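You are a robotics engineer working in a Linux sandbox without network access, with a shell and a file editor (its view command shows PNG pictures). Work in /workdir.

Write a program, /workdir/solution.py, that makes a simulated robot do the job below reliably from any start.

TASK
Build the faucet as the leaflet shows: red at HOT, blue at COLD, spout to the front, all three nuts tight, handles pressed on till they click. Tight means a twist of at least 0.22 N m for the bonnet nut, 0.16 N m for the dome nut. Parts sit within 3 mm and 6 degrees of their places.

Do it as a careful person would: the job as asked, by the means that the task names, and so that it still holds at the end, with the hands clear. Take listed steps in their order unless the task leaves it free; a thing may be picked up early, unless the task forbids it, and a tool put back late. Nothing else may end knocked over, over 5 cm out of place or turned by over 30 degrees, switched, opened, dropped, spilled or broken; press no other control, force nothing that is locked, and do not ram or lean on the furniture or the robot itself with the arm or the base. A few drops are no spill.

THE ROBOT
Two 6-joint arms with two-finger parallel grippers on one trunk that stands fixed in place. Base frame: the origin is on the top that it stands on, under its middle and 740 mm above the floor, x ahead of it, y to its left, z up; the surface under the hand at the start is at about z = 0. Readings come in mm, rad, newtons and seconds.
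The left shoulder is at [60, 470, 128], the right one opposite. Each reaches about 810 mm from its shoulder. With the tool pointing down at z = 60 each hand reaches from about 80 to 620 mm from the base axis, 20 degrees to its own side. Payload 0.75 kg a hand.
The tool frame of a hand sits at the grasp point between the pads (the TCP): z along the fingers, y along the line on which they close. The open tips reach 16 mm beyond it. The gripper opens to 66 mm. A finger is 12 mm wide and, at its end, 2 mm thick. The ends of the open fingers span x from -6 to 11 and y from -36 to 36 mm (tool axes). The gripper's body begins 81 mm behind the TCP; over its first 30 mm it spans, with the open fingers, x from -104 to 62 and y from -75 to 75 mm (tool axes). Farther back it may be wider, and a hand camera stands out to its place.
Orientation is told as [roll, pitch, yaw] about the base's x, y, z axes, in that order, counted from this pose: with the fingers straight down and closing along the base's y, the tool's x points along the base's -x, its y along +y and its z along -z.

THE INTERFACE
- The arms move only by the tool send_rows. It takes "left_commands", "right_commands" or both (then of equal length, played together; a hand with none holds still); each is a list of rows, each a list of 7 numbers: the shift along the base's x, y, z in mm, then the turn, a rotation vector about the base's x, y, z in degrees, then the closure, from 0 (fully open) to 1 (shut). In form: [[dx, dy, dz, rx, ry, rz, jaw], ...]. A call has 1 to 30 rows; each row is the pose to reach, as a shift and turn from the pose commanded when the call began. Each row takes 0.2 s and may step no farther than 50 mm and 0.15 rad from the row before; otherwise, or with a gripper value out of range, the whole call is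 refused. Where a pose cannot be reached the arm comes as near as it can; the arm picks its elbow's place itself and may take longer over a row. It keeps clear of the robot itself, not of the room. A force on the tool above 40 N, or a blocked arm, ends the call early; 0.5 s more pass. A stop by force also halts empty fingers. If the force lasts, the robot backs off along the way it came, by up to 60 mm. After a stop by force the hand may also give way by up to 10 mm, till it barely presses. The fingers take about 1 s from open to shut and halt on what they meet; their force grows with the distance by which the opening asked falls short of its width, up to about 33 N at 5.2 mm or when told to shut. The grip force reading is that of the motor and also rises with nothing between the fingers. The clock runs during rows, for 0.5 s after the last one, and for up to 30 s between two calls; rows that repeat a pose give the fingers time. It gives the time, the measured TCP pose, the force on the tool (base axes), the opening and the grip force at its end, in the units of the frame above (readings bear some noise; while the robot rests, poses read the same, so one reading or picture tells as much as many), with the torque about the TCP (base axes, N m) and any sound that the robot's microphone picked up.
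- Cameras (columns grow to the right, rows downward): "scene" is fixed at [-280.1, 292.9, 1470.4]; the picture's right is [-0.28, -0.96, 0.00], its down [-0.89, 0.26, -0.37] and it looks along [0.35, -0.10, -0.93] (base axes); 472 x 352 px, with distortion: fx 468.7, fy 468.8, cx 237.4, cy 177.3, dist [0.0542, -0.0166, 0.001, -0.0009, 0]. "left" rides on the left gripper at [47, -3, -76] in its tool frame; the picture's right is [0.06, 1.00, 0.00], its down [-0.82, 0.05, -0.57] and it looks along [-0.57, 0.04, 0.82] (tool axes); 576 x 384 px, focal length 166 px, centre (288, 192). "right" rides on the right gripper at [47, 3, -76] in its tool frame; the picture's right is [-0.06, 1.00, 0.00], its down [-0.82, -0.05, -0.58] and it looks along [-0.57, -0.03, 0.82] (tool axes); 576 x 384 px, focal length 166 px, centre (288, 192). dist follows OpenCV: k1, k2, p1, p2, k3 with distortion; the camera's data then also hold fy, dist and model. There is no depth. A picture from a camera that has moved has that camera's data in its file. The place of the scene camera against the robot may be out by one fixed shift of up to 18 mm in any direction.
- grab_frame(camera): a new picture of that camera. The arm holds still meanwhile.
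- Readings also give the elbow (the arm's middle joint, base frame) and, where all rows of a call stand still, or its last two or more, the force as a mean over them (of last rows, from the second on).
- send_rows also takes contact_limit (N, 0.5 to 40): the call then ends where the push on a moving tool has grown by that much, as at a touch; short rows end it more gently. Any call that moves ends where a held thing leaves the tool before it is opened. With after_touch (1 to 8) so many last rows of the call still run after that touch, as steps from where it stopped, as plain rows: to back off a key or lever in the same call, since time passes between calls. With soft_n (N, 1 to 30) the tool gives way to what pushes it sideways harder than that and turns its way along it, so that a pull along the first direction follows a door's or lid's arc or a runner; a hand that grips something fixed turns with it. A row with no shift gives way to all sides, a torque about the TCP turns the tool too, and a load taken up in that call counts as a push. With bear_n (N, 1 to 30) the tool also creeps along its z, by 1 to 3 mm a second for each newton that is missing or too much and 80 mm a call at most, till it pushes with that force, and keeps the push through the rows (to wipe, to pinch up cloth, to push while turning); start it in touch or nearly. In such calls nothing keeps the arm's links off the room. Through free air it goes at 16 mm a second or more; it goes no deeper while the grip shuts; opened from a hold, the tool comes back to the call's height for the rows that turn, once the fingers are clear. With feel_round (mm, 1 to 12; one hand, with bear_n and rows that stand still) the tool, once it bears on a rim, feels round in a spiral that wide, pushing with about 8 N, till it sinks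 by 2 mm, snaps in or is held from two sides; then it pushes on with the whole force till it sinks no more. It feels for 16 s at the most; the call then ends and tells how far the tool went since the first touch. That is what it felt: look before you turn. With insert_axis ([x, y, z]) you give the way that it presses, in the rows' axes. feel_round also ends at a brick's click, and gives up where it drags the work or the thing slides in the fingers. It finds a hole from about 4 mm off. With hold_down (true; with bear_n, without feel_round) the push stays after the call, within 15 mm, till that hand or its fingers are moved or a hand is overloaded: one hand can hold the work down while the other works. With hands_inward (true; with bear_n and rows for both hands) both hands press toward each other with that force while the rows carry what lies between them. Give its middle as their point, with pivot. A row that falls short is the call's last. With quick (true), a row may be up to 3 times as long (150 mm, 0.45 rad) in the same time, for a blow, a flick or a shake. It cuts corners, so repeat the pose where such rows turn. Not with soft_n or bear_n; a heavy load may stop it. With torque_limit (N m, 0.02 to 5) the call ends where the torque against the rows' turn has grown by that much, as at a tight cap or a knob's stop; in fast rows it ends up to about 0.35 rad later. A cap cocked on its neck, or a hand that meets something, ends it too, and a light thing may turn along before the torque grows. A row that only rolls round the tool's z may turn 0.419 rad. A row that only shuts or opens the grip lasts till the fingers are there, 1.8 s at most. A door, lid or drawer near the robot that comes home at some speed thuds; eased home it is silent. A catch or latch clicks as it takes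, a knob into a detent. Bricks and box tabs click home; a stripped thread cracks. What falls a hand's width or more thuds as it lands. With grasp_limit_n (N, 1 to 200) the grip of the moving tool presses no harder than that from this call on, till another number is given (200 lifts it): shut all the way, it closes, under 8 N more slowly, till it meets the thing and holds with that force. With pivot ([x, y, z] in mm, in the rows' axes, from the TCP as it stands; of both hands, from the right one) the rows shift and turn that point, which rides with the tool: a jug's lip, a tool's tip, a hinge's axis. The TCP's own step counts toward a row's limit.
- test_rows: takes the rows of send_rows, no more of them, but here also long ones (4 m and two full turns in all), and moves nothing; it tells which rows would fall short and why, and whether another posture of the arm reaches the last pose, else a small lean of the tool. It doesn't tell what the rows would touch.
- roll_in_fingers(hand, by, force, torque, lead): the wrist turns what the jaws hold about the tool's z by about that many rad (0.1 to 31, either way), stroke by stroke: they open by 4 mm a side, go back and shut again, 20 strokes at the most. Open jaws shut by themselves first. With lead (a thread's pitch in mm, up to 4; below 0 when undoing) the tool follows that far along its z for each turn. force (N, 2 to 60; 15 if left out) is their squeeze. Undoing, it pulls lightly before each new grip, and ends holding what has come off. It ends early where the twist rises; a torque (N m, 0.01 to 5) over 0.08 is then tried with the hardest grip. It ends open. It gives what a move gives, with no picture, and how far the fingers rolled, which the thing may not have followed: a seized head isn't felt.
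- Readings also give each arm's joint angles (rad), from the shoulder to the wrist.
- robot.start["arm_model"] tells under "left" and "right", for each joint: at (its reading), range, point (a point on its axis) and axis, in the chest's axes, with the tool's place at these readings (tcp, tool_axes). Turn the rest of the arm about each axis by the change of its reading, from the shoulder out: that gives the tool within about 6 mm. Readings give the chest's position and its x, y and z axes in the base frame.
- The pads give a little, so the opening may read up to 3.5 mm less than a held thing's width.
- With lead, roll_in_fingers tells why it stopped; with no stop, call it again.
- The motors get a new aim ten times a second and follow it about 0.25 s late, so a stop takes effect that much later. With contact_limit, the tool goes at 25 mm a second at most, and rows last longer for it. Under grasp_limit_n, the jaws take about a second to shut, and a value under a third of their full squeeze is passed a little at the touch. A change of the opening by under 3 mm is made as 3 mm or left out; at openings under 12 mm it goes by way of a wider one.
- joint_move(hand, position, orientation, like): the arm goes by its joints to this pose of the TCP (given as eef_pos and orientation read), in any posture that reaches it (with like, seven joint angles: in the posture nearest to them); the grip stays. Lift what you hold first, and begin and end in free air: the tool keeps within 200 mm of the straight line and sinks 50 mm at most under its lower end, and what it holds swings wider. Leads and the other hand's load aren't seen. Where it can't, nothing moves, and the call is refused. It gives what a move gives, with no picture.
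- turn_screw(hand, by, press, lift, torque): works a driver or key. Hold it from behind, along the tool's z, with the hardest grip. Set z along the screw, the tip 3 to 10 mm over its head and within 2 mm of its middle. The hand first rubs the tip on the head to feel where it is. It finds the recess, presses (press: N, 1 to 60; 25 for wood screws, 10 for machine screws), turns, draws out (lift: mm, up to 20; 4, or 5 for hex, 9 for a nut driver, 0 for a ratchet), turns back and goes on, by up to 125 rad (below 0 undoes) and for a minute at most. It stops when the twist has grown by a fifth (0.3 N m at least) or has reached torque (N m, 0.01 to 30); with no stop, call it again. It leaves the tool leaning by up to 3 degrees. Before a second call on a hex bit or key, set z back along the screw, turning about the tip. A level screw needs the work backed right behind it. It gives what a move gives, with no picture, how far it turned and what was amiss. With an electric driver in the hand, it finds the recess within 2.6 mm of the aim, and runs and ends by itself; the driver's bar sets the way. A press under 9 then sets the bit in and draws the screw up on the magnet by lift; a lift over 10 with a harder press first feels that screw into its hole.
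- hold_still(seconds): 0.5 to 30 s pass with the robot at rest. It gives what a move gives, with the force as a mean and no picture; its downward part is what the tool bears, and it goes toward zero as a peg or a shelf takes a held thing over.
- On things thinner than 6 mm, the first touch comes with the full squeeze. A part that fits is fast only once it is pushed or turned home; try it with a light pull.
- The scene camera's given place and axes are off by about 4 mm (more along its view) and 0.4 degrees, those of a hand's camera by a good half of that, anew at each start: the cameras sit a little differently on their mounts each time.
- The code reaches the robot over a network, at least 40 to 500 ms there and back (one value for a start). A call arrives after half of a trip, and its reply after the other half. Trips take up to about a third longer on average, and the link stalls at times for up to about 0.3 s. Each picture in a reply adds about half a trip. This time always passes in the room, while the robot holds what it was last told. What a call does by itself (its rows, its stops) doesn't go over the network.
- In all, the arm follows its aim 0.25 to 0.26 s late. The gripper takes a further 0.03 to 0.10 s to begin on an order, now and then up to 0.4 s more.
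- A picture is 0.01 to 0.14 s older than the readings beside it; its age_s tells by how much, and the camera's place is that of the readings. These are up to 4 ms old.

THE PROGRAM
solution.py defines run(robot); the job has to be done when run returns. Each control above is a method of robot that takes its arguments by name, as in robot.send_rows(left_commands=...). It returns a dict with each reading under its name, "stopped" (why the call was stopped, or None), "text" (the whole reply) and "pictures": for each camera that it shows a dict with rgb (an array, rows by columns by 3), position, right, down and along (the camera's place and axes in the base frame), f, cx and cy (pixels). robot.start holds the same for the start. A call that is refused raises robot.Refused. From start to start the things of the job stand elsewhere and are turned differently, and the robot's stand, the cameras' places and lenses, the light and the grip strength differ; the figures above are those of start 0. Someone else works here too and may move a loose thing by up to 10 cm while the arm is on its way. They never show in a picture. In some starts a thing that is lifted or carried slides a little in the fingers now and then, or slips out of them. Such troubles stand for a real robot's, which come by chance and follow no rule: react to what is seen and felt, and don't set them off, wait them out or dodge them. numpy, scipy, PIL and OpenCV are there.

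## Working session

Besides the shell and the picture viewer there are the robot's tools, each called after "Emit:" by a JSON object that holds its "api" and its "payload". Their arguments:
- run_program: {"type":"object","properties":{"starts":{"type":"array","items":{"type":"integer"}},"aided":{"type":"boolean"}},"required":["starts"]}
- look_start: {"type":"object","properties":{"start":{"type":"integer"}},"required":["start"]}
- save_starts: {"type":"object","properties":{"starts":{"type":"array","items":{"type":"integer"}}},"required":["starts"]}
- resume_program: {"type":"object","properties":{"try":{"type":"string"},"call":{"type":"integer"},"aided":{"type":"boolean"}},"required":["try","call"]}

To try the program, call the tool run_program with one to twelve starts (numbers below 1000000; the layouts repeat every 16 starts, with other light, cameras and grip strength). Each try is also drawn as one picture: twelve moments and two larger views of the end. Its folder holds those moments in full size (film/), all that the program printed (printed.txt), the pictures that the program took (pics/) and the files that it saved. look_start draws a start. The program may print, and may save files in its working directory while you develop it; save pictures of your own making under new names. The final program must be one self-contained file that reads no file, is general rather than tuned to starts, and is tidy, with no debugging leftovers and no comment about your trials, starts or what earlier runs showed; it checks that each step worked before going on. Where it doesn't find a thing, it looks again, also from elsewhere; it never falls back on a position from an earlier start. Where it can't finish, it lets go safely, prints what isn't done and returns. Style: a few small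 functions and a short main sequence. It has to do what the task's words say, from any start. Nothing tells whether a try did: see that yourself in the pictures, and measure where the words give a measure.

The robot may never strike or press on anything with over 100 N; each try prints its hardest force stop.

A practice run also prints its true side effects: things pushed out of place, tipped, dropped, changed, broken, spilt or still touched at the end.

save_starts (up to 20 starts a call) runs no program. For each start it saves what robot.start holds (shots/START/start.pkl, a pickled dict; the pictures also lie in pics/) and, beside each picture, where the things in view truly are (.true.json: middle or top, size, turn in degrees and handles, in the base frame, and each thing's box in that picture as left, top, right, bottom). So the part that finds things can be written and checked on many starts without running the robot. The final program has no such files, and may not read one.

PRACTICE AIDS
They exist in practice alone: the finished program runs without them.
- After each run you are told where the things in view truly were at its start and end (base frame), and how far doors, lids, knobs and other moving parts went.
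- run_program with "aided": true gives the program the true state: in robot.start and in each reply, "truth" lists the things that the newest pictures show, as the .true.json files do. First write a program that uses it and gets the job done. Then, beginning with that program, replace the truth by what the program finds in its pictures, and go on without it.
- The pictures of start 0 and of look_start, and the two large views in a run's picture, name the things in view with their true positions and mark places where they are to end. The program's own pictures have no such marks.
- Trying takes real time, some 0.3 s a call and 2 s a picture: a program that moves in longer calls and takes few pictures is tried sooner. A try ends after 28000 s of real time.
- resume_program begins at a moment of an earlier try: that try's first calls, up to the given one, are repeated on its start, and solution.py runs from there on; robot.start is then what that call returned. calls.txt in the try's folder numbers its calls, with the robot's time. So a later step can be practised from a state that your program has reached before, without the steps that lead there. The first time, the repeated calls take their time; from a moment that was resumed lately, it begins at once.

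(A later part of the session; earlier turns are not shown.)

```bash
cd /workdir && cat src/g_hands.py src/h_job.py
```

```text
# ------------------------------------------------------- picking and placing

def reach_for(world, part, take):
    """Brings the open hand down round a part, looking on the way. Returns the part as seen."""
    arm, grasp, rest = take.arm, np.linalg.inv(part.pose) @ take.tool, world.without(part)
    arm.closure = 1 - take.opening / OPEN
    travel(world, arm, backed(take.tool, 50))
    world.forget(part)
    views = []
    for back in (22, 7):
        views.append(arm.look())
        part = see_loose(rest, part, views if part.name == "spout" else views[-1:])
        trace("loose", views[-1], part)  #dev
        if not is_sure(part) and part.score[0] < 0.55:
            must(arm.slide(backed(arm.goal, 25)))
            raise Trouble("it is no longer where it was")
        must(arm.slide(backed(part.pose @ grasp, back), step=10))
    arm.settle(1.2, 3)
    must(arm.slide(part.pose @ grasp, step=3))
    arm.settle(1.4, 2)
    if apply(part.pose, part.shape.points)[:, 2].max() - apply(arm.goal, TIP * UP)[2] < 3.6:
        must(arm.slide(shifted(arm.goal, -4 * UP), step=1.5))
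    return part


def holds(arm, name):
    kind = kind_of(name)
    return arm.shut and 0.55 * kind.width < arm.gap < kind.width + kind.slack


def check_hold(arm, name):
    if not holds(arm, name):
        raise Trouble("the fingers do not hold it")


def grasp_part(world, arm, part):
    """Shuts the fingers on a part, which the other hand then lets go. Returns it in the tool's frame."""
    must(arm.set_gap(0))
    trace("shut", arm)  #dev
    check_hold(arm, part.name)
    if world.other_than(arm).shut:
        let_go(world.other_than(arm), OPEN)
    held = np.linalg.inv(arm.pose) @ part.pose
    return part.moved(shifted(held, [0, -apply(held, kind_of(part.name).pinch)[1], 0]))


def lift_up(world, arm, held):
    """Lifts a gripped part and looks how it sits in the fingers."""
    must(arm.slide(shifted(arm.goal, (50 if held.name == "spout" else 35) * UP), step=8))
    check_hold(arm, held.name)
    see_held(world, arm.look(), held)


def tool_for(held, move, lift=0.0):
    """The tool pose, near the planned one, that brings a held part to a height over its goal."""
    goal, planned, turns = move.aim, move.put.tool[:3, :3], kind_of(held.name).turns
    axes = swivel(planned @ held.axis, goal.axis) @ planned
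    if turns < 24:
        spin = heading(goal.pose[:3, :3].T @ axes @ held.pose[:3, 0])
        axes = turn(-wrap(spin, 2 * np.pi / turns) * goal.axis) @ axes
    return frame(goal.at + lift * UP - axes @ held.at, axes)


def let_go(arm, opening):
    """Eases off, opens the fingers and draws them back."""
    arm.follow([arm.joints], firm=False)
    arm.set_gap(opening)
    must(arm.slide(backed(arm.goal, 50), step=12))


def set_down(world, move, held):
    """Puts a held part on the table: as planned or, if the arm cannot turn it that way, as it hangs in the fingers.

    A part that does not stand upright may roll or tip, and has to be found anew."""
    arm = move.put.arm
    if any(posture(arm.side, tool_for(held, move, lift)) is None for lift in (40, 0)):
        pose = move.put.tool @ held.pose
        move.goal = held.moved(shifted(pose, -apply(pose, held.shape.points)[:, 2].min() * UP))
    travel(world, arm, tool_for(held, move, 40), held)
    check_hold(arm, held.name)
    see_held(world, arm.look(), held)
    must(arm.slide(tool_for(held, move, 9), step=12))
    arm.settle(2, 2)
    for lift in (4, 1, -2):
        must(arm.slide(tool_for(held, move, lift), step=1.5))
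        if arm.pose[2, 3] < tool_for(held, move, 0.5)[2, 3]:
            break
    trace("set down", arm)  #dev
    check_hold(arm, held.name)
    part = held.moved(shifted(move.goal.pose, (apply(arm.pose, held.at) - move.goal.at) * [1, 1, 0]))
    world.loose.append(part)
    let_go(arm, move.put.opening)
    if part.axis[2] < 0.99:
        world.forget(part)


def check_carry(world, move, held):
    """Looks how the part sits in the fingers and where the base is. Returns the part's offset from its aim."""
    view, place = move.put.arm.look(), np.linalg.inv(world.base.pose) @ move.goal.pose
    check_hold(move.put.arm, held.name)
    watch_base(world, view, held.moved(view.tool @ held.pose))
    see_held(world, view, held)
    move.goal.pose = world.base.pose @ place
    trace("offset", apply(view.tool, held.at) - move.aim.at)  #dev
    return apply(view.tool, held.at) - move.aim.at


def line_up(world, move, held):
    """Brings a held part from above its place to rest just over the close fit, by sight."""
    arm, kind = move.put.arm, kind_of(held.name)
    check_carry(world, move, held)
    if kind.clear > kind.entry:
        must(arm.slide(tool_for(held, move, kind.clear + 6 - kind.home)))
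        arm.settle(2, 2)
    for _ in range(3):
        must(arm.slide(tool_for(held, move, kind.entry + 4 - kind.home), step=6))
        arm.settle(0.7, 4)
        if np.hypot(*check_carry(world, move, held)[:2]) < 1:
            break


def rock(arm):
    """Circles the tool, wider and wider, until what it holds sinks in. Returns whether it did."""
    centre = arm.goal
    for radius in (1.5, 2.5, 3.5):
        must(arm.follow([inverse(arm.side, shifted(centre, radius * out)) for out in (*circle(8), np.zeros(3))]))
        trace("rock", arm)  #dev
        if arm.lag < 2.5:
            return True
    return False


def has_swivelled(world, arm, spout):
    """Whether the held spout's hub is seen to stay behind as the hand goes down."""
    seen = spout.moved(spout.pose)
    see_held(world, arm.look(), seen)
    return (arm.pose @ seen.pose)[2, 0] < -0.1


def lower(world, move, held):
    """Lowers a held part over its place for as long as it goes and the hand has room."""
    arm, kind, spout = move.put.arm, kind_of(held.name), held.name == "spout"
    lifts = [*np.arange(kind.entry - kind.home, max(kind.entry - kind.home - 10, 0), -3.0)]
    lowest, gap, home = kind.caught - kind.home - 10 if spout else 0, arm.gap, tool_for(held, move)
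    for lift in (*lifts, *np.linspace(lifts[-1], lowest, int((lifts[-1] - lowest) / 6) + 2)[1:]):
        pose = shifted(home, lift * UP)
        if kind.home + lift < kind.caught - 4 and room_around(world, arm.side, [inverse(arm.side, pose)], arm.gap).min() < -1:
            break
        must(arm.slide(pose, step=2))
        trace("lower", arm)  #dev
        if abs(arm.gap - gap) > 1 or (spout and has_swivelled(world, arm, held)):
            break
        if arm.lag > 3.5 and (kind.home + lift + arm.lag < kind.caught + 0.5 or not rock(arm)):
            break


def put_on(world, move, held):
    """Puts a held part on the base, and lets go once it is caught there."""
    arm, kind, spout = move.put.arm, kind_of(held.name), held.name == "spout"
    travel(world, arm, tool_for(held, move, kind.clear + 16 - kind.home), held)
    for attempt in range(4):
        move.dip = (0.04 + 0.015 * attempt) * spout
        line_up(world, move, held)
        lower(world, move, held)
        offset = check_carry(world, move, held)
        if arm.clicked or (kind.home + offset[2] < kind.caught + 1.5 and np.hypot(*offset[:2]) < (14 if spout else 3)):
            world.mounted.append(move.goal)
            return let_go(arm, move.put.opening)
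        must(arm.slide(shifted(arm.goal, (kind.clear + 14 - kind.home - offset[2] + arm.lag) * UP), step=5))
    raise Trouble("it does not go on")


def hand_over(world, move, held, receive):
    """Offers a held part to the other hand, which takes it and stands it on the table."""
    arm, grasp = move.put.arm, np.linalg.inv(move.goal.pose) @ receive.tool
    travel(world, arm, move.put.tool, held)
    check_hold(arm, held.name)
    see_held(world, arm.look(), held)
    part = held.moved(arm.pose @ held.pose)
    receive.tool = part.pose @ grasp
    onward = way_out(world, part, receive)
    if onward.goal is part:
        raise Trouble("there is no place to stand it")
    world.loose.append(part)
    try:
        carry(world, part, onward, set_down)
    finally:
        world.loose[:] = [thing for thing in world.loose if thing is not part]


def put_aside(world, part, take, held):
    """Frees the hand of a part after a mishap: on open table if it can, or else on whatever is under it."""
    arm = take.arm
    for _ in range(3):
        if holds(arm, part.name):
            arm.setbacks.append(arm.pose)
            arm.slide(shifted(arm.goal, 30 * UP), step=6)
            see_held(world, arm.look(), held)
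            with suppress(Trouble):
                set_down(world, way_out(world, part, take), held)
    if holds(arm, part.name):
        arm.slide(shifted(arm.goal, -apply(arm.goal @ held.pose, held.shape.points)[:, 2].min() * UP), step=5, contact_limit=8)


def carry(world, part, move, deliver):
    """Picks a part up and has it delivered. After a mishap the hand is left empty."""
    arm, held = move.take.arm, None
    part = reach_for(world, part, move.take)
    try:
        held = grasp_part(world, arm, part)
        lift_up(world, arm, held)
        deliver(world, move, held)
    except Trouble:
        if held and holds(arm, part.name):
            put_aside(world, part, move.take, held)
        elif arm.shut and deliver is put_on and np.hypot(*(arm.pose - move.put.tool)[:2, 3]) < 30:
            world.mounted.append(move.goal)
        if arm.shut:
            world.last_seen[part.name] = arm.pose[:3, 3]
            let_go(arm, min(max(move.take.opening, arm.gap + 8), OPEN))
        raise


def pull_clear(world, part):
    """Drags a part that lies too close to something for a proper grasp toward open table."""
    rest, skin = world.without(part), apply(part.pose, part.shape.points)
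    middle = apply(part.pose, kind_of(part.name).pinch) if part.name == "spout" else part.middle
    shift = max(45 * circle(16), key=lambda shift: np.minimum(rest.depth(np.linspace(middle, middle + shift, 5)), 50).mean()
                - 0.1 * np.linalg.norm(middle + shift - [300, 100, 0]))
    tips = frame([*middle[:2], skin[:, 2].min() + 4])
    try:
        drag(world, [tips @ frame(axes=turn_z(yaw) @ turn_y(pitch)) @ fingertips_at((0, 0, 0), 0)
                     for yaw in YAWS for pitch in (-0.4, 0, 0.4)], min(2 * part.shape.size + 8, OPEN), frame(shift))
    finally:
        world.forget(part)


def bring(world, goal):
    """Makes one move of a part toward its goal on the base, finding the part first if need be."""
    while world.missing(goal.name):
        search(world, goal.name)
    part = max((part for part in world.loose if part.name == goal.name), key=lambda part: part.at[1])
    if upside_down(part):
        move, receive = plan_hand_over(world, part)
        deliver = partial(hand_over, receive=receive)
    else:
        move = plan_move(world, part, goal)
        deliver = put_on if move and move.goal is goal else set_down
    if not move:
        return pull_clear(world, part)
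    trace("move", goal.name, move)  #dev
    carry(world, part, move, deliver)


# ------------------------------------------- screwing, pressing and shifting

PITCH = 1.5


def free_rolls(world, arm, pose, gap):
    """The widest range through which the hand can roll at an upright tool pose."""
    q, rolls = inverse(arm.side, pose), np.linspace(-2.85, 2.85, 39)
    free = room_around(world, arm.side, [np.r_[q[:5], roll] for roll in rolls], gap).min(1) > 0
    free &= within_limits(np.r_[q[:5], 0]) and q[2] > STRETCHED
    runs = [[roll for roll, _ in run] for ok, run in itertools.groupby(zip(rolls, free), key=lambda pair: pair[1]) if ok]
    widest = max(runs, key=len, default=[0.0])
    return widest[0], widest[-1]


def wind_up(arm, torque):
    """Turns on in small steps for as long as the twist builds up. Returns whether it reached the torque."""
    for count in range(12):
        arm.roll(min(arm.planned[5] + 0.018, 3.03), firm=False, rest=2)
        trace("wind", arm)  #dev
        if arm.twist > torque or (count >= 2 and arm.twist < 0.13):
            break
    return arm.twist > torque


def stroke(arm, brisk, end, torque):
    """Turns what the fingers hold, slowly from one wrist angle on, up to another. Returns whether it got tight."""
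    for angle, step in ((min(brisk, end), 0.13), (end, 0.05)):
        while arm.planned[5] < angle - 0.01:
            if (arm.roll(angle, step, firm=False, torque_limit=0.15) or arm.twist > 0.15) and wind_up(arm, torque):
                return True
    return False


def tighten(world, nut, lift):
    """Screws a nut down from a height over its place, stroke by stroke. Returns whether it took its torque."""
    kind, turned, needed = kind_of(nut.name), 0.0, lift / PITCH * 2 * np.pi
    opening = kind.width + 12

    def grip_pose():
        return frame(nut.at + (TIP + 3.5 + max((needed - turned) * PITCH / (2 * np.pi) - 2, 1)) * UP, DOWN)

    arm = max(world.arms, key=lambda arm: np.ptp(free_rolls(world, arm, grip_pose(), opening)))
    start, end = free_rolls(world, arm, grip_pose(), opening)
    if end - start < 0.5:
        raise Trouble("there is no room to turn it")
    arm.closure = 1 - opening / OPEN
    travel(world, arm, backed(forward(arm.side, np.r_[inverse(arm.side, grip_pose())[:5], start]), 40))
    tight = False
    while not tight and turned < needed + 15:
        must(arm.roll(start))
        watch_base(world, arm.look())
        must(arm.slide(forward(arm.side, np.r_[inverse(arm.side, grip_pose())[:5], start]), step=8))
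        arm.settle(1.1, 3)
        must(arm.set_gap(0))
        trace("stroke grip", arm)  #dev
        if not holds(arm, nut.name):
            break
        tight = stroke(arm, start + needed - turned - 5, end, kind.torque)
        turned += arm.joints[5] - start
        trace("stroke", arm, turned)  #dev
        arm.follow([arm.joints], firm=False)
        arm.set_gap(opening)
    let_go(arm, opening)
    return tight


def press(world, part, lift, force):
    """Presses a part down with the fingertips until it clicks or the push has grown by the force. Returns whether it clicked."""
    top, gap = kind_of(part.name).top
    routes = [[fingertips_at(part.at + (top + by) * UP, yaw) for by in (lift + 25, lift + 6, 4)] for yaw in YAWS]
    arm, (high, near, home) = easiest(world.without(part), routes, gap)
    arm.closure = 1 - gap / OPEN
    travel(world, arm, high)
    must(arm.slide(near))
    arm.settle(1, 3)
    limit, stop = min(arm.push + force, 36), None
    while not (arm.clicked or stop) and arm.push < limit and arm.lag < force and arm.pose[2, 3] > home[2, 3] - 12:
        stop = arm.slide(shifted(arm.goal, (-3 if arm.push < limit - 12 else -1.5) * UP), step=1.6)
        trace("press", arm)  #dev
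    must(arm.slide(high, step=8))
    return arm.clicked


def drag(world, tools, opening, change):
    """Grips a thing by the easiest of some tool poses and moves it over its support. Returns how far the hand came."""
    arm, (tool, high, _) = easiest(world, [[tool, backed(tool, 60), backed(change @ tool, 60)] for tool in tools], opening)
    arm.closure = 1 - opening / OPEN
    travel(world, arm, high)
    must(arm.slide(tool, step=10))
    arm.settle(1.2, 3)
    must(arm.set_gap(0))
    start = arm.pose
    arm.slide(change @ start, step=2)
    trace("drag", arm)  #dev
    shift = (arm.pose - start)[:3, 3] * [1, 1, 0]
    let_go(arm, opening)
    return shift


# ------------------------------------------------------------------ the job

def survey(arms, rise):
    """Looks over the table with both hands, calibrates them on what they see, and finds the things."""
    must(arms[1].swing(inverse("right", PARKED["right"])))
    views = tour(arms[0], rise) + tour(arms[1], rise)
    matches = shared_rays(views)
    calibrate(arms, views, matches)
    large = [thing.moved(shifted(thing.pose, -thing.at[2] * UP)) for thing in (find_base(views), find_board(views))]
    world = World(arms, views, *calibrate(arms, views, matches, large, ((0.003, 4), (0.002, 2), (0.002, 1))))
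    trace("base score", rate(world.base, views), rate(world.board, views))  #dev
    if rate(world.base, views)[0] < 0.45:
        raise Trouble("the base is not in sight")
    take_stock(world, views)
    trace("survey", world)  #dev
    return world


def get_bearings(arms):
    for rise in (0, 25, -15):
        try:
            return survey(arms, rise)
        except Trouble as trouble:
            print(f"Looking again: {trouble}")
    raise Lost("the faucet base was not found")


def place_of(world, name, x):
    """A part as it is to sit on the base, facing the front."""
    return Thing(name, world.base.pose @ frame((x, 0, kind_of(name).home), turn_z(-np.pi / 2)))


def make_room(world):
    """Slides the base a little by its post if the spout would otherwise touch something."""
    for _ in range(2):
        spout, rest = place_of(world, "spout", 0), world.without(world.base, *world.mounted)
        pipe, block = apply(spout.pose, spout.shape.points[::5]), apply(world.base.pose, world.base.shape.solids[0].outline(8)[0])
        if rest.depth(pipe).min() > 6:
            return
        shift = max((far * out for far in (10, 18, 26, 34) for out in circle(24)), key=lambda shift: min(
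            rest.depth(pipe + shift).min(), 18) + min(rest.depth(block - 12 * UP + shift).min(), 6) - 0.1 * np.linalg.norm(shift))
        tools = [fingertips_at(world.base.at + 72 * UP, yaw) for yaw in YAWS]
        moved = drag(world, [tool for tool in tools if abs(tool[:3, 1] @ unit(shift)) > 0.8], 50, frame(shift))
        world.place_base(world.base.moved(shifted(world.base.pose, moved)))
        for _ in range(2):
            watch_base(world, look_from(world, world.base.at + 60 * UP, 40, 130))


def straighten(world, part):
    """Swivels the spout or a handle on its post until it faces the front. Returns it as seen then."""
    for _ in range(4):
        seen = inspect(world, part)
        aside = heading(part.pose[:3, :3].T @ seen.pose[:3, 0])
        if abs(aside) < np.radians(2.8):
            return seen
        at, spins = ((110, 0, 44), (0, 180)) if part.name == "spout" else ((0, 0, 8), (45, 135, 225, 315))
        tools = [part.pose @ frame(axes=turn_z(aside)) @ fingertips_at(at, np.radians(spin)) for spin in spins]
        drag(world.without(part), tools, 44, part.pose @ frame(axes=turn_z(-aside)) @ np.linalg.inv(part.pose))
    raise Trouble("it does not face the front")


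def seat(world, part):
    """Screws or presses a part home, and sees or hears that it is."""
    kind = kind_of(part.name)
    fast = not kind.torque and part.name != "spout"
    for attempt in range(4):
        lift = (straighten if fast and kind.turns < 24 else inspect)(world, part).at[2] - part.at[2]
        if "handle" in part.name:
            if any(arm.clicked for arm in world.arms) or press(world, part, lift, 40):
                return
        elif fast and lift < 2.6 + 0.5 * attempt:
            return
        elif kind.torque:
            fast = tighten(world, part, lift)
        else:
            press(world, part, lift, 14)
            fast = True
    raise Lost(f"the {part.name} does not go home")


def install(world, name, x):
    """Does one step of the leaflet, and tries again after a mishap."""
    part = None
    for arm in world.arms:
        arm.clicked = False
    for _ in range(8):
        try:
            if world.base_astray:
                find_base_again(world)
            for _ in range(4):
                if part not in world.mounted:
                    part = place_of(world, name, x)
                    bring(world, part)
            if part not in world.mounted:
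                raise Trouble("it cannot be brought to the base")
            return seat(world, part)
        except Trouble as trouble:
            print(f"Mishap with the {name}: {trouble}")
            trace("mishap", name, trouble)  #dev
            for arm in world.arms:
                arm.setbacks.append(arm.goal)
    raise Lost(f"the {name} could not be fitted")


STEPS = [("hot cartridge", -SEAT_SPACING), ("cold cartridge", SEAT_SPACING), ("bonnet nut", -SEAT_SPACING), ("bonnet nut", SEAT_SPACING),
         ("bell cover", -SEAT_SPACING), ("bell cover", SEAT_SPACING), ("bearing ring", 0), ("spout", 0), ("dome nut", 0),
         ("hot handle", -SEAT_SPACING), ("cold handle", SEAT_SPACING)]
COUNTS = Counter(name for name, _ in STEPS)


def withdraw(world):
    for arm in world.arms:
        try:
            park(world, arm)
        except Trouble as trouble:
            print(f"The {arm.side} hand stays where it is: {trouble}")


def run(robot):
    world, to_do = None, list(STEPS)
    try:
        world = get_bearings([Arm(robot, "left"), Arm(robot, "right")])
        for name, x in STEPS:
            if name == "bearing ring":
                make_room(world)
            install(world, name, x)
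            to_do.pop(0)
        straighten(world, next(part for part in world.mounted if part.name == "spout"))
        print("The faucet is built.")
    except (Trouble, Lost, robot.Refused) as trouble:
        print(f"Stopped: {trouble}. Not done: {', '.join(name for name, _ in to_do) or 'turning the spout to the front'}.")
    if world:
        withdraw(world)
```

```bash
cd /workdir && cat src/e_plan.py src/c7_world.py
```

```text
# ---------------------------------------------------------------- planning

TIP = 17.0
TIGHT = 15.0  # the least cost of a pose in which the hand may graze something
YAWS = np.radians(range(0, 360, 15))
# Cross-sections of a finger: tool z, back and front x, inner and outer distance from its pad.
FINGER_LEVELS = np.array([(-70, -22, 24, 5, 42), (-45, -28, 28, 4, 24), (-20, -19, 18, 1, 19), (0, -8, 14, 0, 9), (TIP, -3, 8, 0, 2)])
HAND_BOXES = [((-20, 20), (-75, 75), (-98, -75)), ((30, 62), (-9, 9), (-90, -72)), ((-120, -35), (-22, 22), (-135, -95))]


@lru_cache(64)
def hand_points(gap):
    """Points on the hand, in its tool frame, each with the room that it needs."""
    rows = []
    for z in (TIP, 12, 6, 0, -8, -16, -25, -35, -45, -57, -70):
        back, front, inner, outer = (np.interp(z, FINGER_LEVELS[:, 0], column) for column in FINGER_LEVELS[:, 1:].T)
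        rows += [(x, sign * (gap / 2 + out), z, 1 + (TIP - z) / 15)
                 for x in (back, (back + front) / 2, front) for out in (inner, outer) for sign in (-1, 1)]
    for xs, ys, zs in HAND_BOXES:
        xs, ys = (np.linspace(low, high, int((high - low) / 20) + 2) for low, high in (xs, ys))
        rows += [(x, y, z, 8) for x in xs for y in ys for z in zs]
    return np.array(rows + [(0, 0, z, 48) for z in (-135, -170, -HAND_LENGTH)])


def posture(side, pose):
    """The joint angles for a tool pose, or None where the arm cannot take it."""
    q = inverse(side, pose)
    return q if within_limits(q) and q[2] > STRETCHED else None


def room_around(world, side, postures, gap, held=None):
    """For each posture, the room that is left at each point of the arm and of what it holds."""
    hand = hand_points(round(gap))
    if held:
        skin = apply(held.pose, held.shape.points[::len(held.shape.points) // 80])
        hand = np.vstack([hand, np.column_stack([skin, np.ones(len(skin))])])
    tools = np.array([forward(side, q) for q in postures])
    elbows = np.array([elbow_at(side, q) for q in postures])[:, None]
    wrists = (tools[:, :3, 3] - HAND_LENGTH * tools[:, :3, 2])[:, None]
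    points = np.concatenate([hand[:, :3] @ np.swapaxes(tools[:, :3, :3], 1, 2) + tools[:, None, :3, 3],
                             elbows + np.linspace(0, 0.85, 6)[:, None] * (wrists - elbows),
                             elbows + np.array([[0.15], [0.3], [0.45]]) * (SHOULDERS[side] - elbows)], axis=1)
    room = np.minimum(world.depth(points), points[..., 2]) - np.r_[hand[:, 3], 61, 52, 45, 45, 45, 45, 61, 58, 55]
    return np.hstack([room, room_at_shoulder(side, tools)])


def room_at_shoulder(side, tools):
    """How far the fingers' roots stay outside the space that an arm keeps free round its own foot."""
    roots = np.array([apply(tool, [(0, 31, -43), (0, -31, -43)]) for tool in tools]) - SHOULDERS[side] * [1, 1, 0]
    return np.hypot(np.maximum(np.hypot(roots[..., 0], roots[..., 1]) - 76, 0), np.maximum(roots[..., 2] - 75, 0)) - 76


def tilt(axis):
    """The angle between a direction and the upright."""
    return np.arccos(np.clip(axis[2], -1, 1))


def bad_omen(arm, pose):
    """How much a tool pose resembles those in which the arm has had a mishap."""
    return sum(max(6 - 8 * angle_between(pose, other) - 0.04 * np.linalg.norm((pose - other)[:3, 3]), 0) for other in arm.setbacks)


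def awkwardness(world, arm, routes, gap):
    """For each list of tool poses, how tight, far out and slanted it is; infinite where it cannot be done."""
    costs = np.full(len(routes), np.inf)
    postures = [[posture(arm.side, pose) for pose in route] for route in routes]
    able = [k for k, route in enumerate(postures) if all(q is not None for q in route)]
    if able:
        postures = np.array([postures[k] for k in able])
        room = room_around(world, arm.side, postures.reshape(-1, 6), gap).reshape(len(able), -1)
        stretch = np.maximum(1 - postures[..., 2].min(1), 0) ** 2
        slant = np.array([tilt(-routes[k][0][:3, 2]) for k in able])
        costs[able] = np.sqrt(np.exp(-np.maximum(room, 0) / 3).sum(1)) + 8 * stretch + 4 * slant + 3 * slant ** 2
        costs[able] += [bad_omen(arm, routes[k][0]) for k in able]
        costs[able] += 10 * np.maximum(0.2 - np.minimum(postures - JOINT_LOW, JOINT_HIGH - postures).min((1, 2)), 0)
        costs[able] += np.select([room.min(1) > 0, room.min(1) > -2.5], [0, TIGHT - 6 * room.min(1)], np.inf)
    return costs


def easiest(world, routes, gap, drawbacks=0):
    """The arm and the route, of those given, that need the least effort."""
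    options = [(cost + 0.12 * np.abs(inverse(arm.side, route[0]) - arm.planned).sum(), arm, route) for arm in world.arms
               for cost, route in zip(awkwardness(world, arm, routes, gap) + drawbacks, routes)]
    cost, arm, route = min(options, key=lambda option: option[0])
    if cost == np.inf:
        raise Trouble("no hand can get there")
    return arm, route


def fingertips_at(point, yaw):
    """The upright tool pose that has the middle of its fingertips at a point."""
    return frame(point, turn_z(yaw) @ DOWN) @ frame((-2.5, 0, -TIP))


def backed(pose, by):
    """The tool pose drawn back along its fingers."""
    return pose @ frame(-by * UP)


@dataclass
class Kind:
    """How a kind of part is recognised, gripped and put on."""
    least_merit: float  # what its edges and paints must reach in a picture
    pinch: tuple        # the point of it that goes between the pads
    width: float        # its width there
    clear: float        # its foot's height on the base: free of all that stands up,
    entry: float        # where the close fit begins,
    caught: float       # where it can no longer fall off,
    home: float         # and in its place
    top: tuple          # the height of its top and the opening with which the fingertips press there
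    turns: int = 24     # in how many turns about its axis it is right
    torque: float = 0.0
    slack: float = 6.0  # by how much wider the fingers may find it


KINDS = {
    "cartridge": Kind(0.12, (0, 0, 27), 16, 75, 75, 67, 60, (49, 0)),
    "bonnet nut": Kind(0.33, (0, 0, 9), 34, 109, 85, 74, 66, (16, 22), torque=0.32),
    "bell cover": Kind(0.34, (0, 0, 13), 46, 109, 74, 65, 60, (28, 25)),
    "bearing ring": Kind(0.5, (0, 0, 2), 39, 126, 115, 80, 66, (4, 29)),
    "spout": Kind(0.3, (72, 0, 34), 16, 126, 115, 101, 70, (43, 28), 1),
    "dome nut": Kind(0.36, (0, 0, 8.5), 39, 126, 126, 124, 113.5, (22, 0), torque=0.26),
    "handle": Kind(0.25, (0, 0, 20), 30, 109, 109, 100, 92, (26, 5), 4, slack=18),
}


def kind_of(name):
    return KINDS[name.removeprefix("hot ").removeprefix("cold ")]


def upside_down(part):
    return part.axis[2] < -0.7 and part.name != "spout"


def pinching(part, pitch):
    """The tool pose, in a round part's frame, that takes it across its x axis with the fingers pitched from its top."""
    pinch = np.array(kind_of(part.name).pinch)
    past = 10.5 - pinch[2] if upside_down(part) else 14 if "handle" in part.name else 5
    return frame(pinch, turn_y(pitch) @ DOWN) @ frame((-2 * ("handle" in part.name), 0, past - TIP))


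def spout_grasps():
    """Grasps on the pipe. Those from which the camera looks along it, and so cannot place the hub, are less good."""
    for roll, pitch, flip, reach in itertools.product(range(-120, 121, 15), (-25, 0, 25), (0, np.pi), (TIP, 9)):
        axes = turn(np.radians(roll) * PIPE) @ turn_y(np.radians(pitch)) @ turn_z(flip) @ DOWN
        tool = frame(KINDS["spout"].pinch, axes) @ frame((reach - TIP) * UP)
        aslant = np.arccos(abs(unit(apply(tool, (47, 0, -76)) - 21 * UP) @ unit(KINDS["spout"].pinch - 21 * UP)))
        yield [tool], (TIP - reach) / 10 + 20 * max(0.5 - aslant, 0)


def grasps(part):
    """Tool poses in the part's frame, in groups that differ only by the part's symmetry, each with its drawback."""
    if part.name == "spout":
        return list(spout_grasps())
    turns = kind_of(part.name).turns
    first = np.pi / 4 if turns == 4 else heading(part.pose[2, :2]) if abs(part.axis[2]) < 0.97 else 0
    spins = first + np.arange(turns) * 2 * np.pi / turns
    return [([frame(-lower * UP, turn_z(spin)) @ pinching(part, np.radians(pitch)) for spin in spins], lower / 10)
            for pitch in range(0, 360, 15) for lower in ((0, 19) if "cartridge" in part.name else (0,))]


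@dataclass
class Grip:
    arm: Arm
    group: int
    tool: np.ndarray
    opening: float
    cost: float


def off_the_floor(world, tools, opening):
    """The tool poses, each raised a little where its fingertips would come too near what the part lies on."""
    tips = np.array([apply(tool, hand_points(round(opening))[:24, :3]) for tool in tools]).reshape(-1, 24, 3)
    slabs = [world.board.distance(tips), world.base.distance(tips), tips[..., 2]]
    heights = np.min(slabs, axis=0).min(1)
    return [shifted(tool, np.clip(max(min(3.5 - height, 4), 1.5 - height), 0, 7) * UP) for tool, height in zip(tools, heights)]


def grips(world, part, lift=45.0):
    """The best grip on a part for each arm and each group of grasps that has one."""
    kind, found = kind_of(part.name), {}

    def cost_of(*key):
        return found[key].cost if key in found else np.inf

    options = [(number, part.pose @ grasp, drawback) for number, (group, drawback) in enumerate(grasps(part)) for grasp in group]
    options = [(number, tool, drawback) for number, tool, drawback in options
               if tool[2, 2] < -0.3 and (abs(tool[2, 1]) < 0.3 or part.name == "spout")]
    for arm, margin in itertools.product(world.arms, (24, 16, 10, 6)):
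        opening = min(kind.width + margin + 5 * upside_down(part), OPEN)
        untried = [(number, tool, drawback) for number, tool, drawback in options
                   if cost_of(arm, number) > TIGHT and posture(arm.side, tool) is not None]
        tools = off_the_floor(world, [tool for _, tool, _ in untried], opening)
        routes = [[tool, backed(tool, 20), backed(tool, 50), shifted(tool, lift * UP)] for tool in tools]
        for (number, _, drawback), tool, cost in zip(untried, tools, awkwardness(world, arm, routes, opening)):
            nip = max(4 - world.fittings.distance(apply(tool, hand_points(kind.width)[:12, :3])).min(), 0)
            grip = Grip(arm, number, tool, opening, cost + drawback + 2 * nip + 20 / margin)
            if grip.cost < cost_of(arm, number):
                found[arm, number] = grip
    return found


@dataclass
class Move:
    """One carrying of a part: the grip at its start, the part at its end and the grip there."""
    take: Grip
    goal: Thing
    put: Grip
    dip: float = 0.0

    @property
    def aim(self):
        """The goal, tipped down about the pinch: the spout swivels up from there to its post's middle as it meets the rim."""
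        return self.goal.moved(self.goal.pose @ frame((self.dip * kind_of(self.goal.name).pinch[2], 0, 0), turn_y(-self.dip)))

    @property
    def cost(self):
        return self.take.cost + self.put.cost


def best_move(taking, goal, putting):
    moves = [Move(taking[key], goal, putting[key]) for key in taking if key in putting]
    return min(moves, key=lambda move: move.cost, default=None)


def free_places(world, part):
    """The part as it could be set down on open stretches of the table, upright or in its present attitude."""
    spots = plane_grid([140, -120, 5], [0, 20, 0], [20, 0, 0], 27, 18).reshape(-1, 3)
    merit = np.minimum(world.depth(spots), 65) - 0.05 * np.linalg.norm(spots - [250, 0, 0], axis=1)
    attitudes = [turn_z(yaw) @ part.pose[:3, :3] for yaw in YAWS[::3] if part.axis[2] < 0.9]
    if part.name != "spout":
        attitudes.append(np.eye(3))
    attitudes = attitudes or [turn_z(yaw) @ turn_y(np.radians(SPOUT_NOD)) for yaw in YAWS[::3]]
    for _ in range(8):
        spot = spots[merit.argmax()]
        merit[np.linalg.norm(spots - spot, axis=1) < 70] = -np.inf
        for axes in attitudes:
            at = (spot - axes @ kind_of(part.name).pinch) * [1, 1, 0] - (part.shape.points @ axes[2]).min() * UP
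            if world.depth(apply(frame(at, axes), part.shape.points[::9])).min() > 12:
                yield part.moved(frame(at, axes))


def plan_move(world, part, goal):
    """The next move that brings a part to its goal on the base: straight there, or by way of a better place."""
    kind, rest = kind_of(part.name), world.without(part)
    caught = goal.moved(shifted(goal.pose, (kind.caught - kind.home) * UP))
    taking = grips(world, part)
    putting = {key: grip for key, grip in grips(rest.holding(caught), caught, kind.clear - kind.caught + 12).items()
               if apply(np.linalg.inv(grip.tool), caught.at)[0] < 20}
    direct = best_move(taking, goal, putting)
    options = [(direct.cost, direct)] if direct else []
    if not direct or direct.cost > 10:
        for place in free_places(rest, part):
            there = grips(rest.holding(place), place)
            first, second = best_move(taking, place, there), best_move(there, goal, putting)
            if first and second:
                options.append((first.cost + second.cost - 3, first))
    return min(options, key=lambda option: option[0], default=(np.inf, None))[1]


def way_out(world, part, take):
    """The move that sets a gripped part down on an open stretch of the table, or else where it was."""
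    moves = [best_move({(take.arm, take.group): take}, place, grips(world.holding(place), place)) for place in free_places(world, part)]
    return min(filter(None, moves), key=lambda move: move.cost, default=Move(take, part, take))


def plan_hand_over(world, part):
    """The move that offers an upside-down part to the other hand, top first, and that hand's grip on it."""
    options = []
    for take in sorted(grips(world, part).values(), key=lambda grip: grip.cost)[:4]:
        taker, grasp = world.other_than(take.arm), np.linalg.inv(part.pose) @ take.tool
        opening = min(kind_of(part.name).width + 24, OPEN)
        for x, spin, quarter in itertools.product((260, 340, 420), YAWS[::2], (0, np.pi)):
            place = part.moved(frame((x, 0, 260), swivel(UP, SHOULDERS[taker.side] * [0, 1, 0]) @ turn_z(spin)))
            tools = place.pose @ grasp, place.pose @ frame(axes=turn_z(heading(grasp[:, 1]) + quarter)) @ pinching(place, 0)
            put, receive = (Grip(arm, 0, tool, opening, awkwardness(world, arm, [[tool, backed(tool, 55)]], opening)[0])
                            for arm, tool in zip((take.arm, taker), tools))
            options.append((take.cost + put.cost + receive.cost, Move(take, place, put), receive))
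    cost, move, receive = min(options, key=lambda option: option[0], default=(np.inf, None, None))
    return (move, receive) if cost < np.inf else (None, None)


def above(side, pose, height):
    """The posture at a height over a pose, drawn in as far as the arm needs."""
    pose = shifted(pose, max(height - pose[2, 3], 0) * UP)
    wrist = pose[:3, 3] - HAND_LENGTH * pose[:3, 2] - SHOULDERS[side]
    farthest = np.sqrt(max(597 ** 2 - wrist[2] ** 2, 1))
    return inverse(side, shifted(pose, min(farthest / np.hypot(*wrist[:2]) - 1, 0) * wrist * [1, 1, 0]))


def plan_path(world, arm, pose, held=None):
    """Postures that lead to a pose clear of all things, as low as that allows."""
    start, end, best = arm.planned, inverse(arm.side, pose), (-np.inf, None)
    middle = inverse(arm.side, PARKED[arm.side])
    for via, height in itertools.product(([], [np.r_[(start[0] + end[0]) / 2, middle[1:5], (start[5] + end[5]) / 2]]),
                                         (0, 110, 150, 190, 240, 300)):
        stops = [start, above(arm.side, arm.goal, height), *via, above(arm.side, pose, height), end]
        if all(np.all((q > JOINT_LOW - 0.1) & (q < JOINT_HIGH + 0.1)) for q in stops[1:]):
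            legs = [joint_path(arm.side, a, b) + [b] for a, b in zip(stops, stops[1:]) if np.abs(b - a).max() > 1e-3]
            path = [q for leg in legs for q in leg] or [end]
            checked = [start, *(q for a, b in zip([start] + path, path) for q in ((a + b) / 2, b))]
            room = room_around(world, arm.side, checked, max(arm.gap, OPEN * (1 - arm.closure)), held).min(1)
            places = np.array([forward(arm.side, q)[:3, 3] for q in checked])
            wanted = np.min([room[k] - 1 + 0.2 * np.linalg.norm(places - places[k], axis=1) for k in (0, -1)], axis=0)
            spare = (room - np.minimum(wanted, 18)).min()
            if spare >= 0:
                return path
            if room.min() >= min(0, room[0] - 1, room[-1] - 1):
                best = max(best, (spare, path), key=lambda pair: pair[0])
    if best[1] is None:
        raise Trouble("the arm's way is blocked")
    return best[1]


def let_down(world, arm, path, held):
    """A path for carrying: slower, and let down to just over what lies under it, so that a part that slips does not fall far."""
    path = np.array([arm.planned, *path])
    tools = np.array([forward(arm.side, q) for q in path])
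    lows = tools[:, 2, 3].copy()
    for k in range(1, len(path) - 1):
        for sink in np.arange(apply(tools[k] @ held.pose, held.shape.points)[:, 2].min() - 32, 0, -12)[::-1]:
            q = posture(arm.side, shifted(tools[k], -sink * UP))
            if q is None or np.abs(q - path[k]).max() > 1.5 or room_around(world, arm.side, [q], arm.gap, held).min() < 14:
                break
            lows[k] = tools[k, 2, 3] - sink
    ways = np.cumsum([0] + [np.linalg.norm((a - b)[:2, 3]) + 120 * angle_between(a, b) for a, b in zip(tools, tools[1:])])
    heights = (lows - 1.2 * np.maximum(np.abs(ways - ways[:, None]) - 35, 0)).max(1)
    low_path, last = [], tools[0]
    for q, tool, height in list(zip(path, tools, heights))[1:]:
        if height < tool[2, 3]:
            tool = shifted(tool, (height - tool[2, 3]) * UP)
            q = inverse(arm.side, tool)
        if rows_between(last, tool) > 0.01:
            low_path += list(np.linspace([path[0], *low_path][-1], q, int(np.linalg.norm((tool - last)[:3, 3]) / 26) + 2)[1:])
            last = tool
    return low_path + [path[-1]]


# ------------------------------------------------------------------- world

BOARD_TOP, CLUTTER_HEIGHT = 12.0, 105.0


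class Hull:
    """A convex obstacle: what lies behind all of its planes, each given by a point and a normal."""

    def __init__(self, *planes):
        self.normals = unit(np.array([normal for _, normal in planes], float))
        self.levels = np.array([np.dot(point, normal) for (point, _), normal in zip(planes, self.normals)])

    def distance(self, points):
        return (points @ self.normals.T - self.levels).max(-1)


class Clutter:
    """Unknown things on the table, taken as columns over the larger patches that they cover, with a margin."""

    def __init__(self, covered):
        covered = covered.astype(np.uint8)
        footprint = cv2.dilate(covered & cv2.dilate(cv2.erode(covered, disc(16)), disc(26)), disc(6))
        inside, outside = (cv2.distanceTransform(m, cv2.DIST_L2, 5) for m in (footprint, 1 - footprint))
        self.field = CELL * (outside - inside)

    def distance(self, points):
        row, column = (np.clip((points[..., k] - GRID[0, 0, k]) / CELL + 0.5, 0, self.field.shape[k] - 1).astype(int) for k in (0, 1))
        return np.maximum(self.field[row, column], points[..., 2] - CLUTTER_HEIGHT)


def robot_body():
    foot = Shape(Lathe([(0, 0, OTHER), (105, 0, OTHER), (105, 10, OTHER), (68, 10, OTHER), (68, 85, OTHER),
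                        (50, 85, OTHER), (50, 170, OTHER), (0, 170, OTHER)]))
    mast = Shape(rod((0, 0, 0), (0, 0, 35), 50, OTHER), rod((0, 0, 0), (0, 0, 105), 40, OTHER),
                 rod((0, 0, 90), (-80, -10, 550), 28, OTHER))
    return [Thing("mast", np.eye(4), mast)] + [Thing("foot", frame(at * [1, 1, 0]), foot) for at in SHOULDERS.values()]


def leaflet_stand(leaflet):
    """The space under the leaflet and its back leaf."""
    across, normal = leaflet.pose[:3, 1], leaflet.axis
    ridge = apply(leaflet.pose, [297, 0, 0])
    return Hull((ridge, normal), (ridge, unit(normal * [-1, -1, 0]) + [0, 0, 0.2]), (ridge, UP),
                (ridge + 212 * across, across), (ridge - 212 * across, -across))


def bare_map(views):
    """Where some view shows bare table or wood."""
    shown = (view.sample(view.paints[..., WOOD:] * view.free[..., None], GRID).sum(-1) for view in views)
    return np.any([cv2.blur(layer, (5, 5)) > 0.8 for layer in shown], axis=0)


def find_wall(grey):
    """The wall along the table's left edge: the line beyond which the map most plainly turns grey."""
    contrast = cv2.filter2D(grey.astype(np.float32), -1, np.r_[np.full(6, -2.0), 0, np.ones(12)][None], anchor=(6, 0))

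    def plainness(line):
        x = np.arange(160, 600, 4.0)
        return read_pixels(contrast, np.column_stack([line[0] + line[1] * (x - 380) - GRID[0, 0, 1], x - GRID[0, 0, 0]]) / CELL).sum()

    y, slope = max(itertools.product(np.arange(540, 740, 2.0), np.arange(-0.15, 0.15, 0.01)), key=plainness)
    return Hull(((380, y, 0), (slope, -1, 0)))


class World:
    """What is known of the table and the things on it."""

    def __init__(self, arms, views, base, board):
        self.arms, self.base, self.board, self.leaflet = arms, base, board, find_leaflet(views)
        self.fittings, self.loose, self.mounted = Thing("fittings", board.pose), [], []
        self.absent, self.last_seen, self.base_astray = [], {}, False
        paints = paint_map(views, 0)
        arms[0].wall = arms[1].wall = find_wall(paints[..., GREY])
        self.fixed, self.body = [arms[0].wall, leaflet_stand(self.leaflet)], robot_body()
        self.fixed.append(Clutter(~bare_map(views) & (paints[..., WOOD:].sum(-1) < 0.5) & (self.depth(GRID + 5 * UP) > 15)))

    @property
    def things(self):
        things = self.base, self.board, self.fittings, self.leaflet, *self.loose, *self.mounted
        return [thing for thing in things if thing not in self.absent]

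    def missing(self, name):
        return COUNTS[name] - sum(thing.name == name for thing in self.things)

    def other_than(self, arm):
        return next(other for other in self.arms if other is not arm)

    def without(self, *things):
        """The world as it would be with some things taken away."""
        other = copy.copy(self)
        other.absent = [*self.absent, *things]
        return other

    def holding(self, part):
        """The world as it would be with a part added."""
        other = copy.copy(self)
        other.loose = [*self.loose, part]
        return other

    def forget(self, part):
        """Takes a loose part off the list, and notes where to look for it."""
        self.loose.remove(part)
        self.last_seen[part.name] = part.middle

    def place_base(self, base):
        """Takes a new pose of the base, with all that is on it."""
        change = base.pose @ np.linalg.inv(self.base.pose)
        for thing in (self.base, *self.mounted):
            thing.pose = change @ thing.pose

    def depth(self, points):
        """Distances of points from all that stands on the table, as far as they are small."""
        depth = np.min([obstacle.distance(points) for obstacle in self.fixed], axis=0)
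        for thing in (*self.body, *self.things):
            near = np.sum((points - thing.middle) ** 2, axis=-1) < (thing.shape.size + 65) ** 2
            depth[near] = np.minimum(depth[near], thing.distance(points[near]))
        return depth

    def apart(self, points):
        """Distances of points from the loose parts, as seen from above."""
        skins = [apply(part.pose, part.shape.points)[:, :2] for part in self.loose]
        return KDTree(np.concatenate([[(1e4, 0)], *skins])).query(points[..., :2])[0]

    def floors(self, name, points):
        """The heights at which a part may rest, each with a mask of the points where it may."""
        outside = self.board.distance(points * [1, 1, 0] + 6 * UP)
        floors = [(0.0, outside > -5), (BOARD_TOP, outside < 6)]
        floors += [(top, self.base.distance(points * [1, 1, 0] + (top - 10) * UP) < 0) for top in (40.0, 60.0) if name != "spout"]
        return floors + [(BOARD_TOP + 8, outside < 0)] * (name == "bearing ring")

    def candidates(self, name, views, near=None, reach=np.inf):
        """The ways in which a part may be lying about, each fitted to the views, the best first."""
        found = []
        for look in LOOKS[name]:
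            axes = Rotation.from_euler("zxy", look.lean, degrees=True).as_matrix()
            lift = axes[2] @ look.spot - (SHAPES[name].points @ axes[2]).min()
            for k, (floor, _) in enumerate(self.floors(name, GRID[0, :1])):
                spots = patches(level_map(tuple(views), 5 * round((floor + lift) / 5))[..., look.paint], look.radius)
                spots = spots[self.floors(name, spots)[k][1]] + (floor + lift) * UP
                if near is not None:
                    spots = spots[np.linalg.norm((spots - near)[:, :2], axis=1) < reach]
                room = np.minimum(self.depth(spots) - min(lift, look.radius) / 2, self.apart(spots) - 0.7 * look.radius)
                for spot in spots[room > 0][:6]:
                    poses = [frame(spot, turn_z(2 * np.pi * n / look.yaws) @ axes) @ frame(-np.array(look.spot))
                             for n in range(look.yaws)]
                    found += [thing for thing in self.try_poses(name, look, poses, best_views(views, spot, self.things))
                              if self.floors(name, apply(thing.pose, [look.spot]))[k][1]]
        return sorted(found, key=lambda thing: -thing.merit)

    def try_poses(self, name, look, poses, views):
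        if look.yaws > 1:
            skins = painted_skin(SHAPES[name], np.array(poses), 60)[0]
            poses = [pose for pose, depth in zip(poses, self.depth(skins)) if np.percentile(depth, 15) > -5]
        if not poses or not views:
            return []
        thing = likeliest(name, poses, views)
        thing = likeliest(name, spread_out(thing.pose, 6, 3, (-3, 0, 3) if look.yaws > 1 else (0,)), views, 400)
        return [fit_resting([thing], views, [3, 3, 0.4, 0, 0, 0.1 * (look.yaws > 1)], self.things, look.lean[2] % 180)]
```

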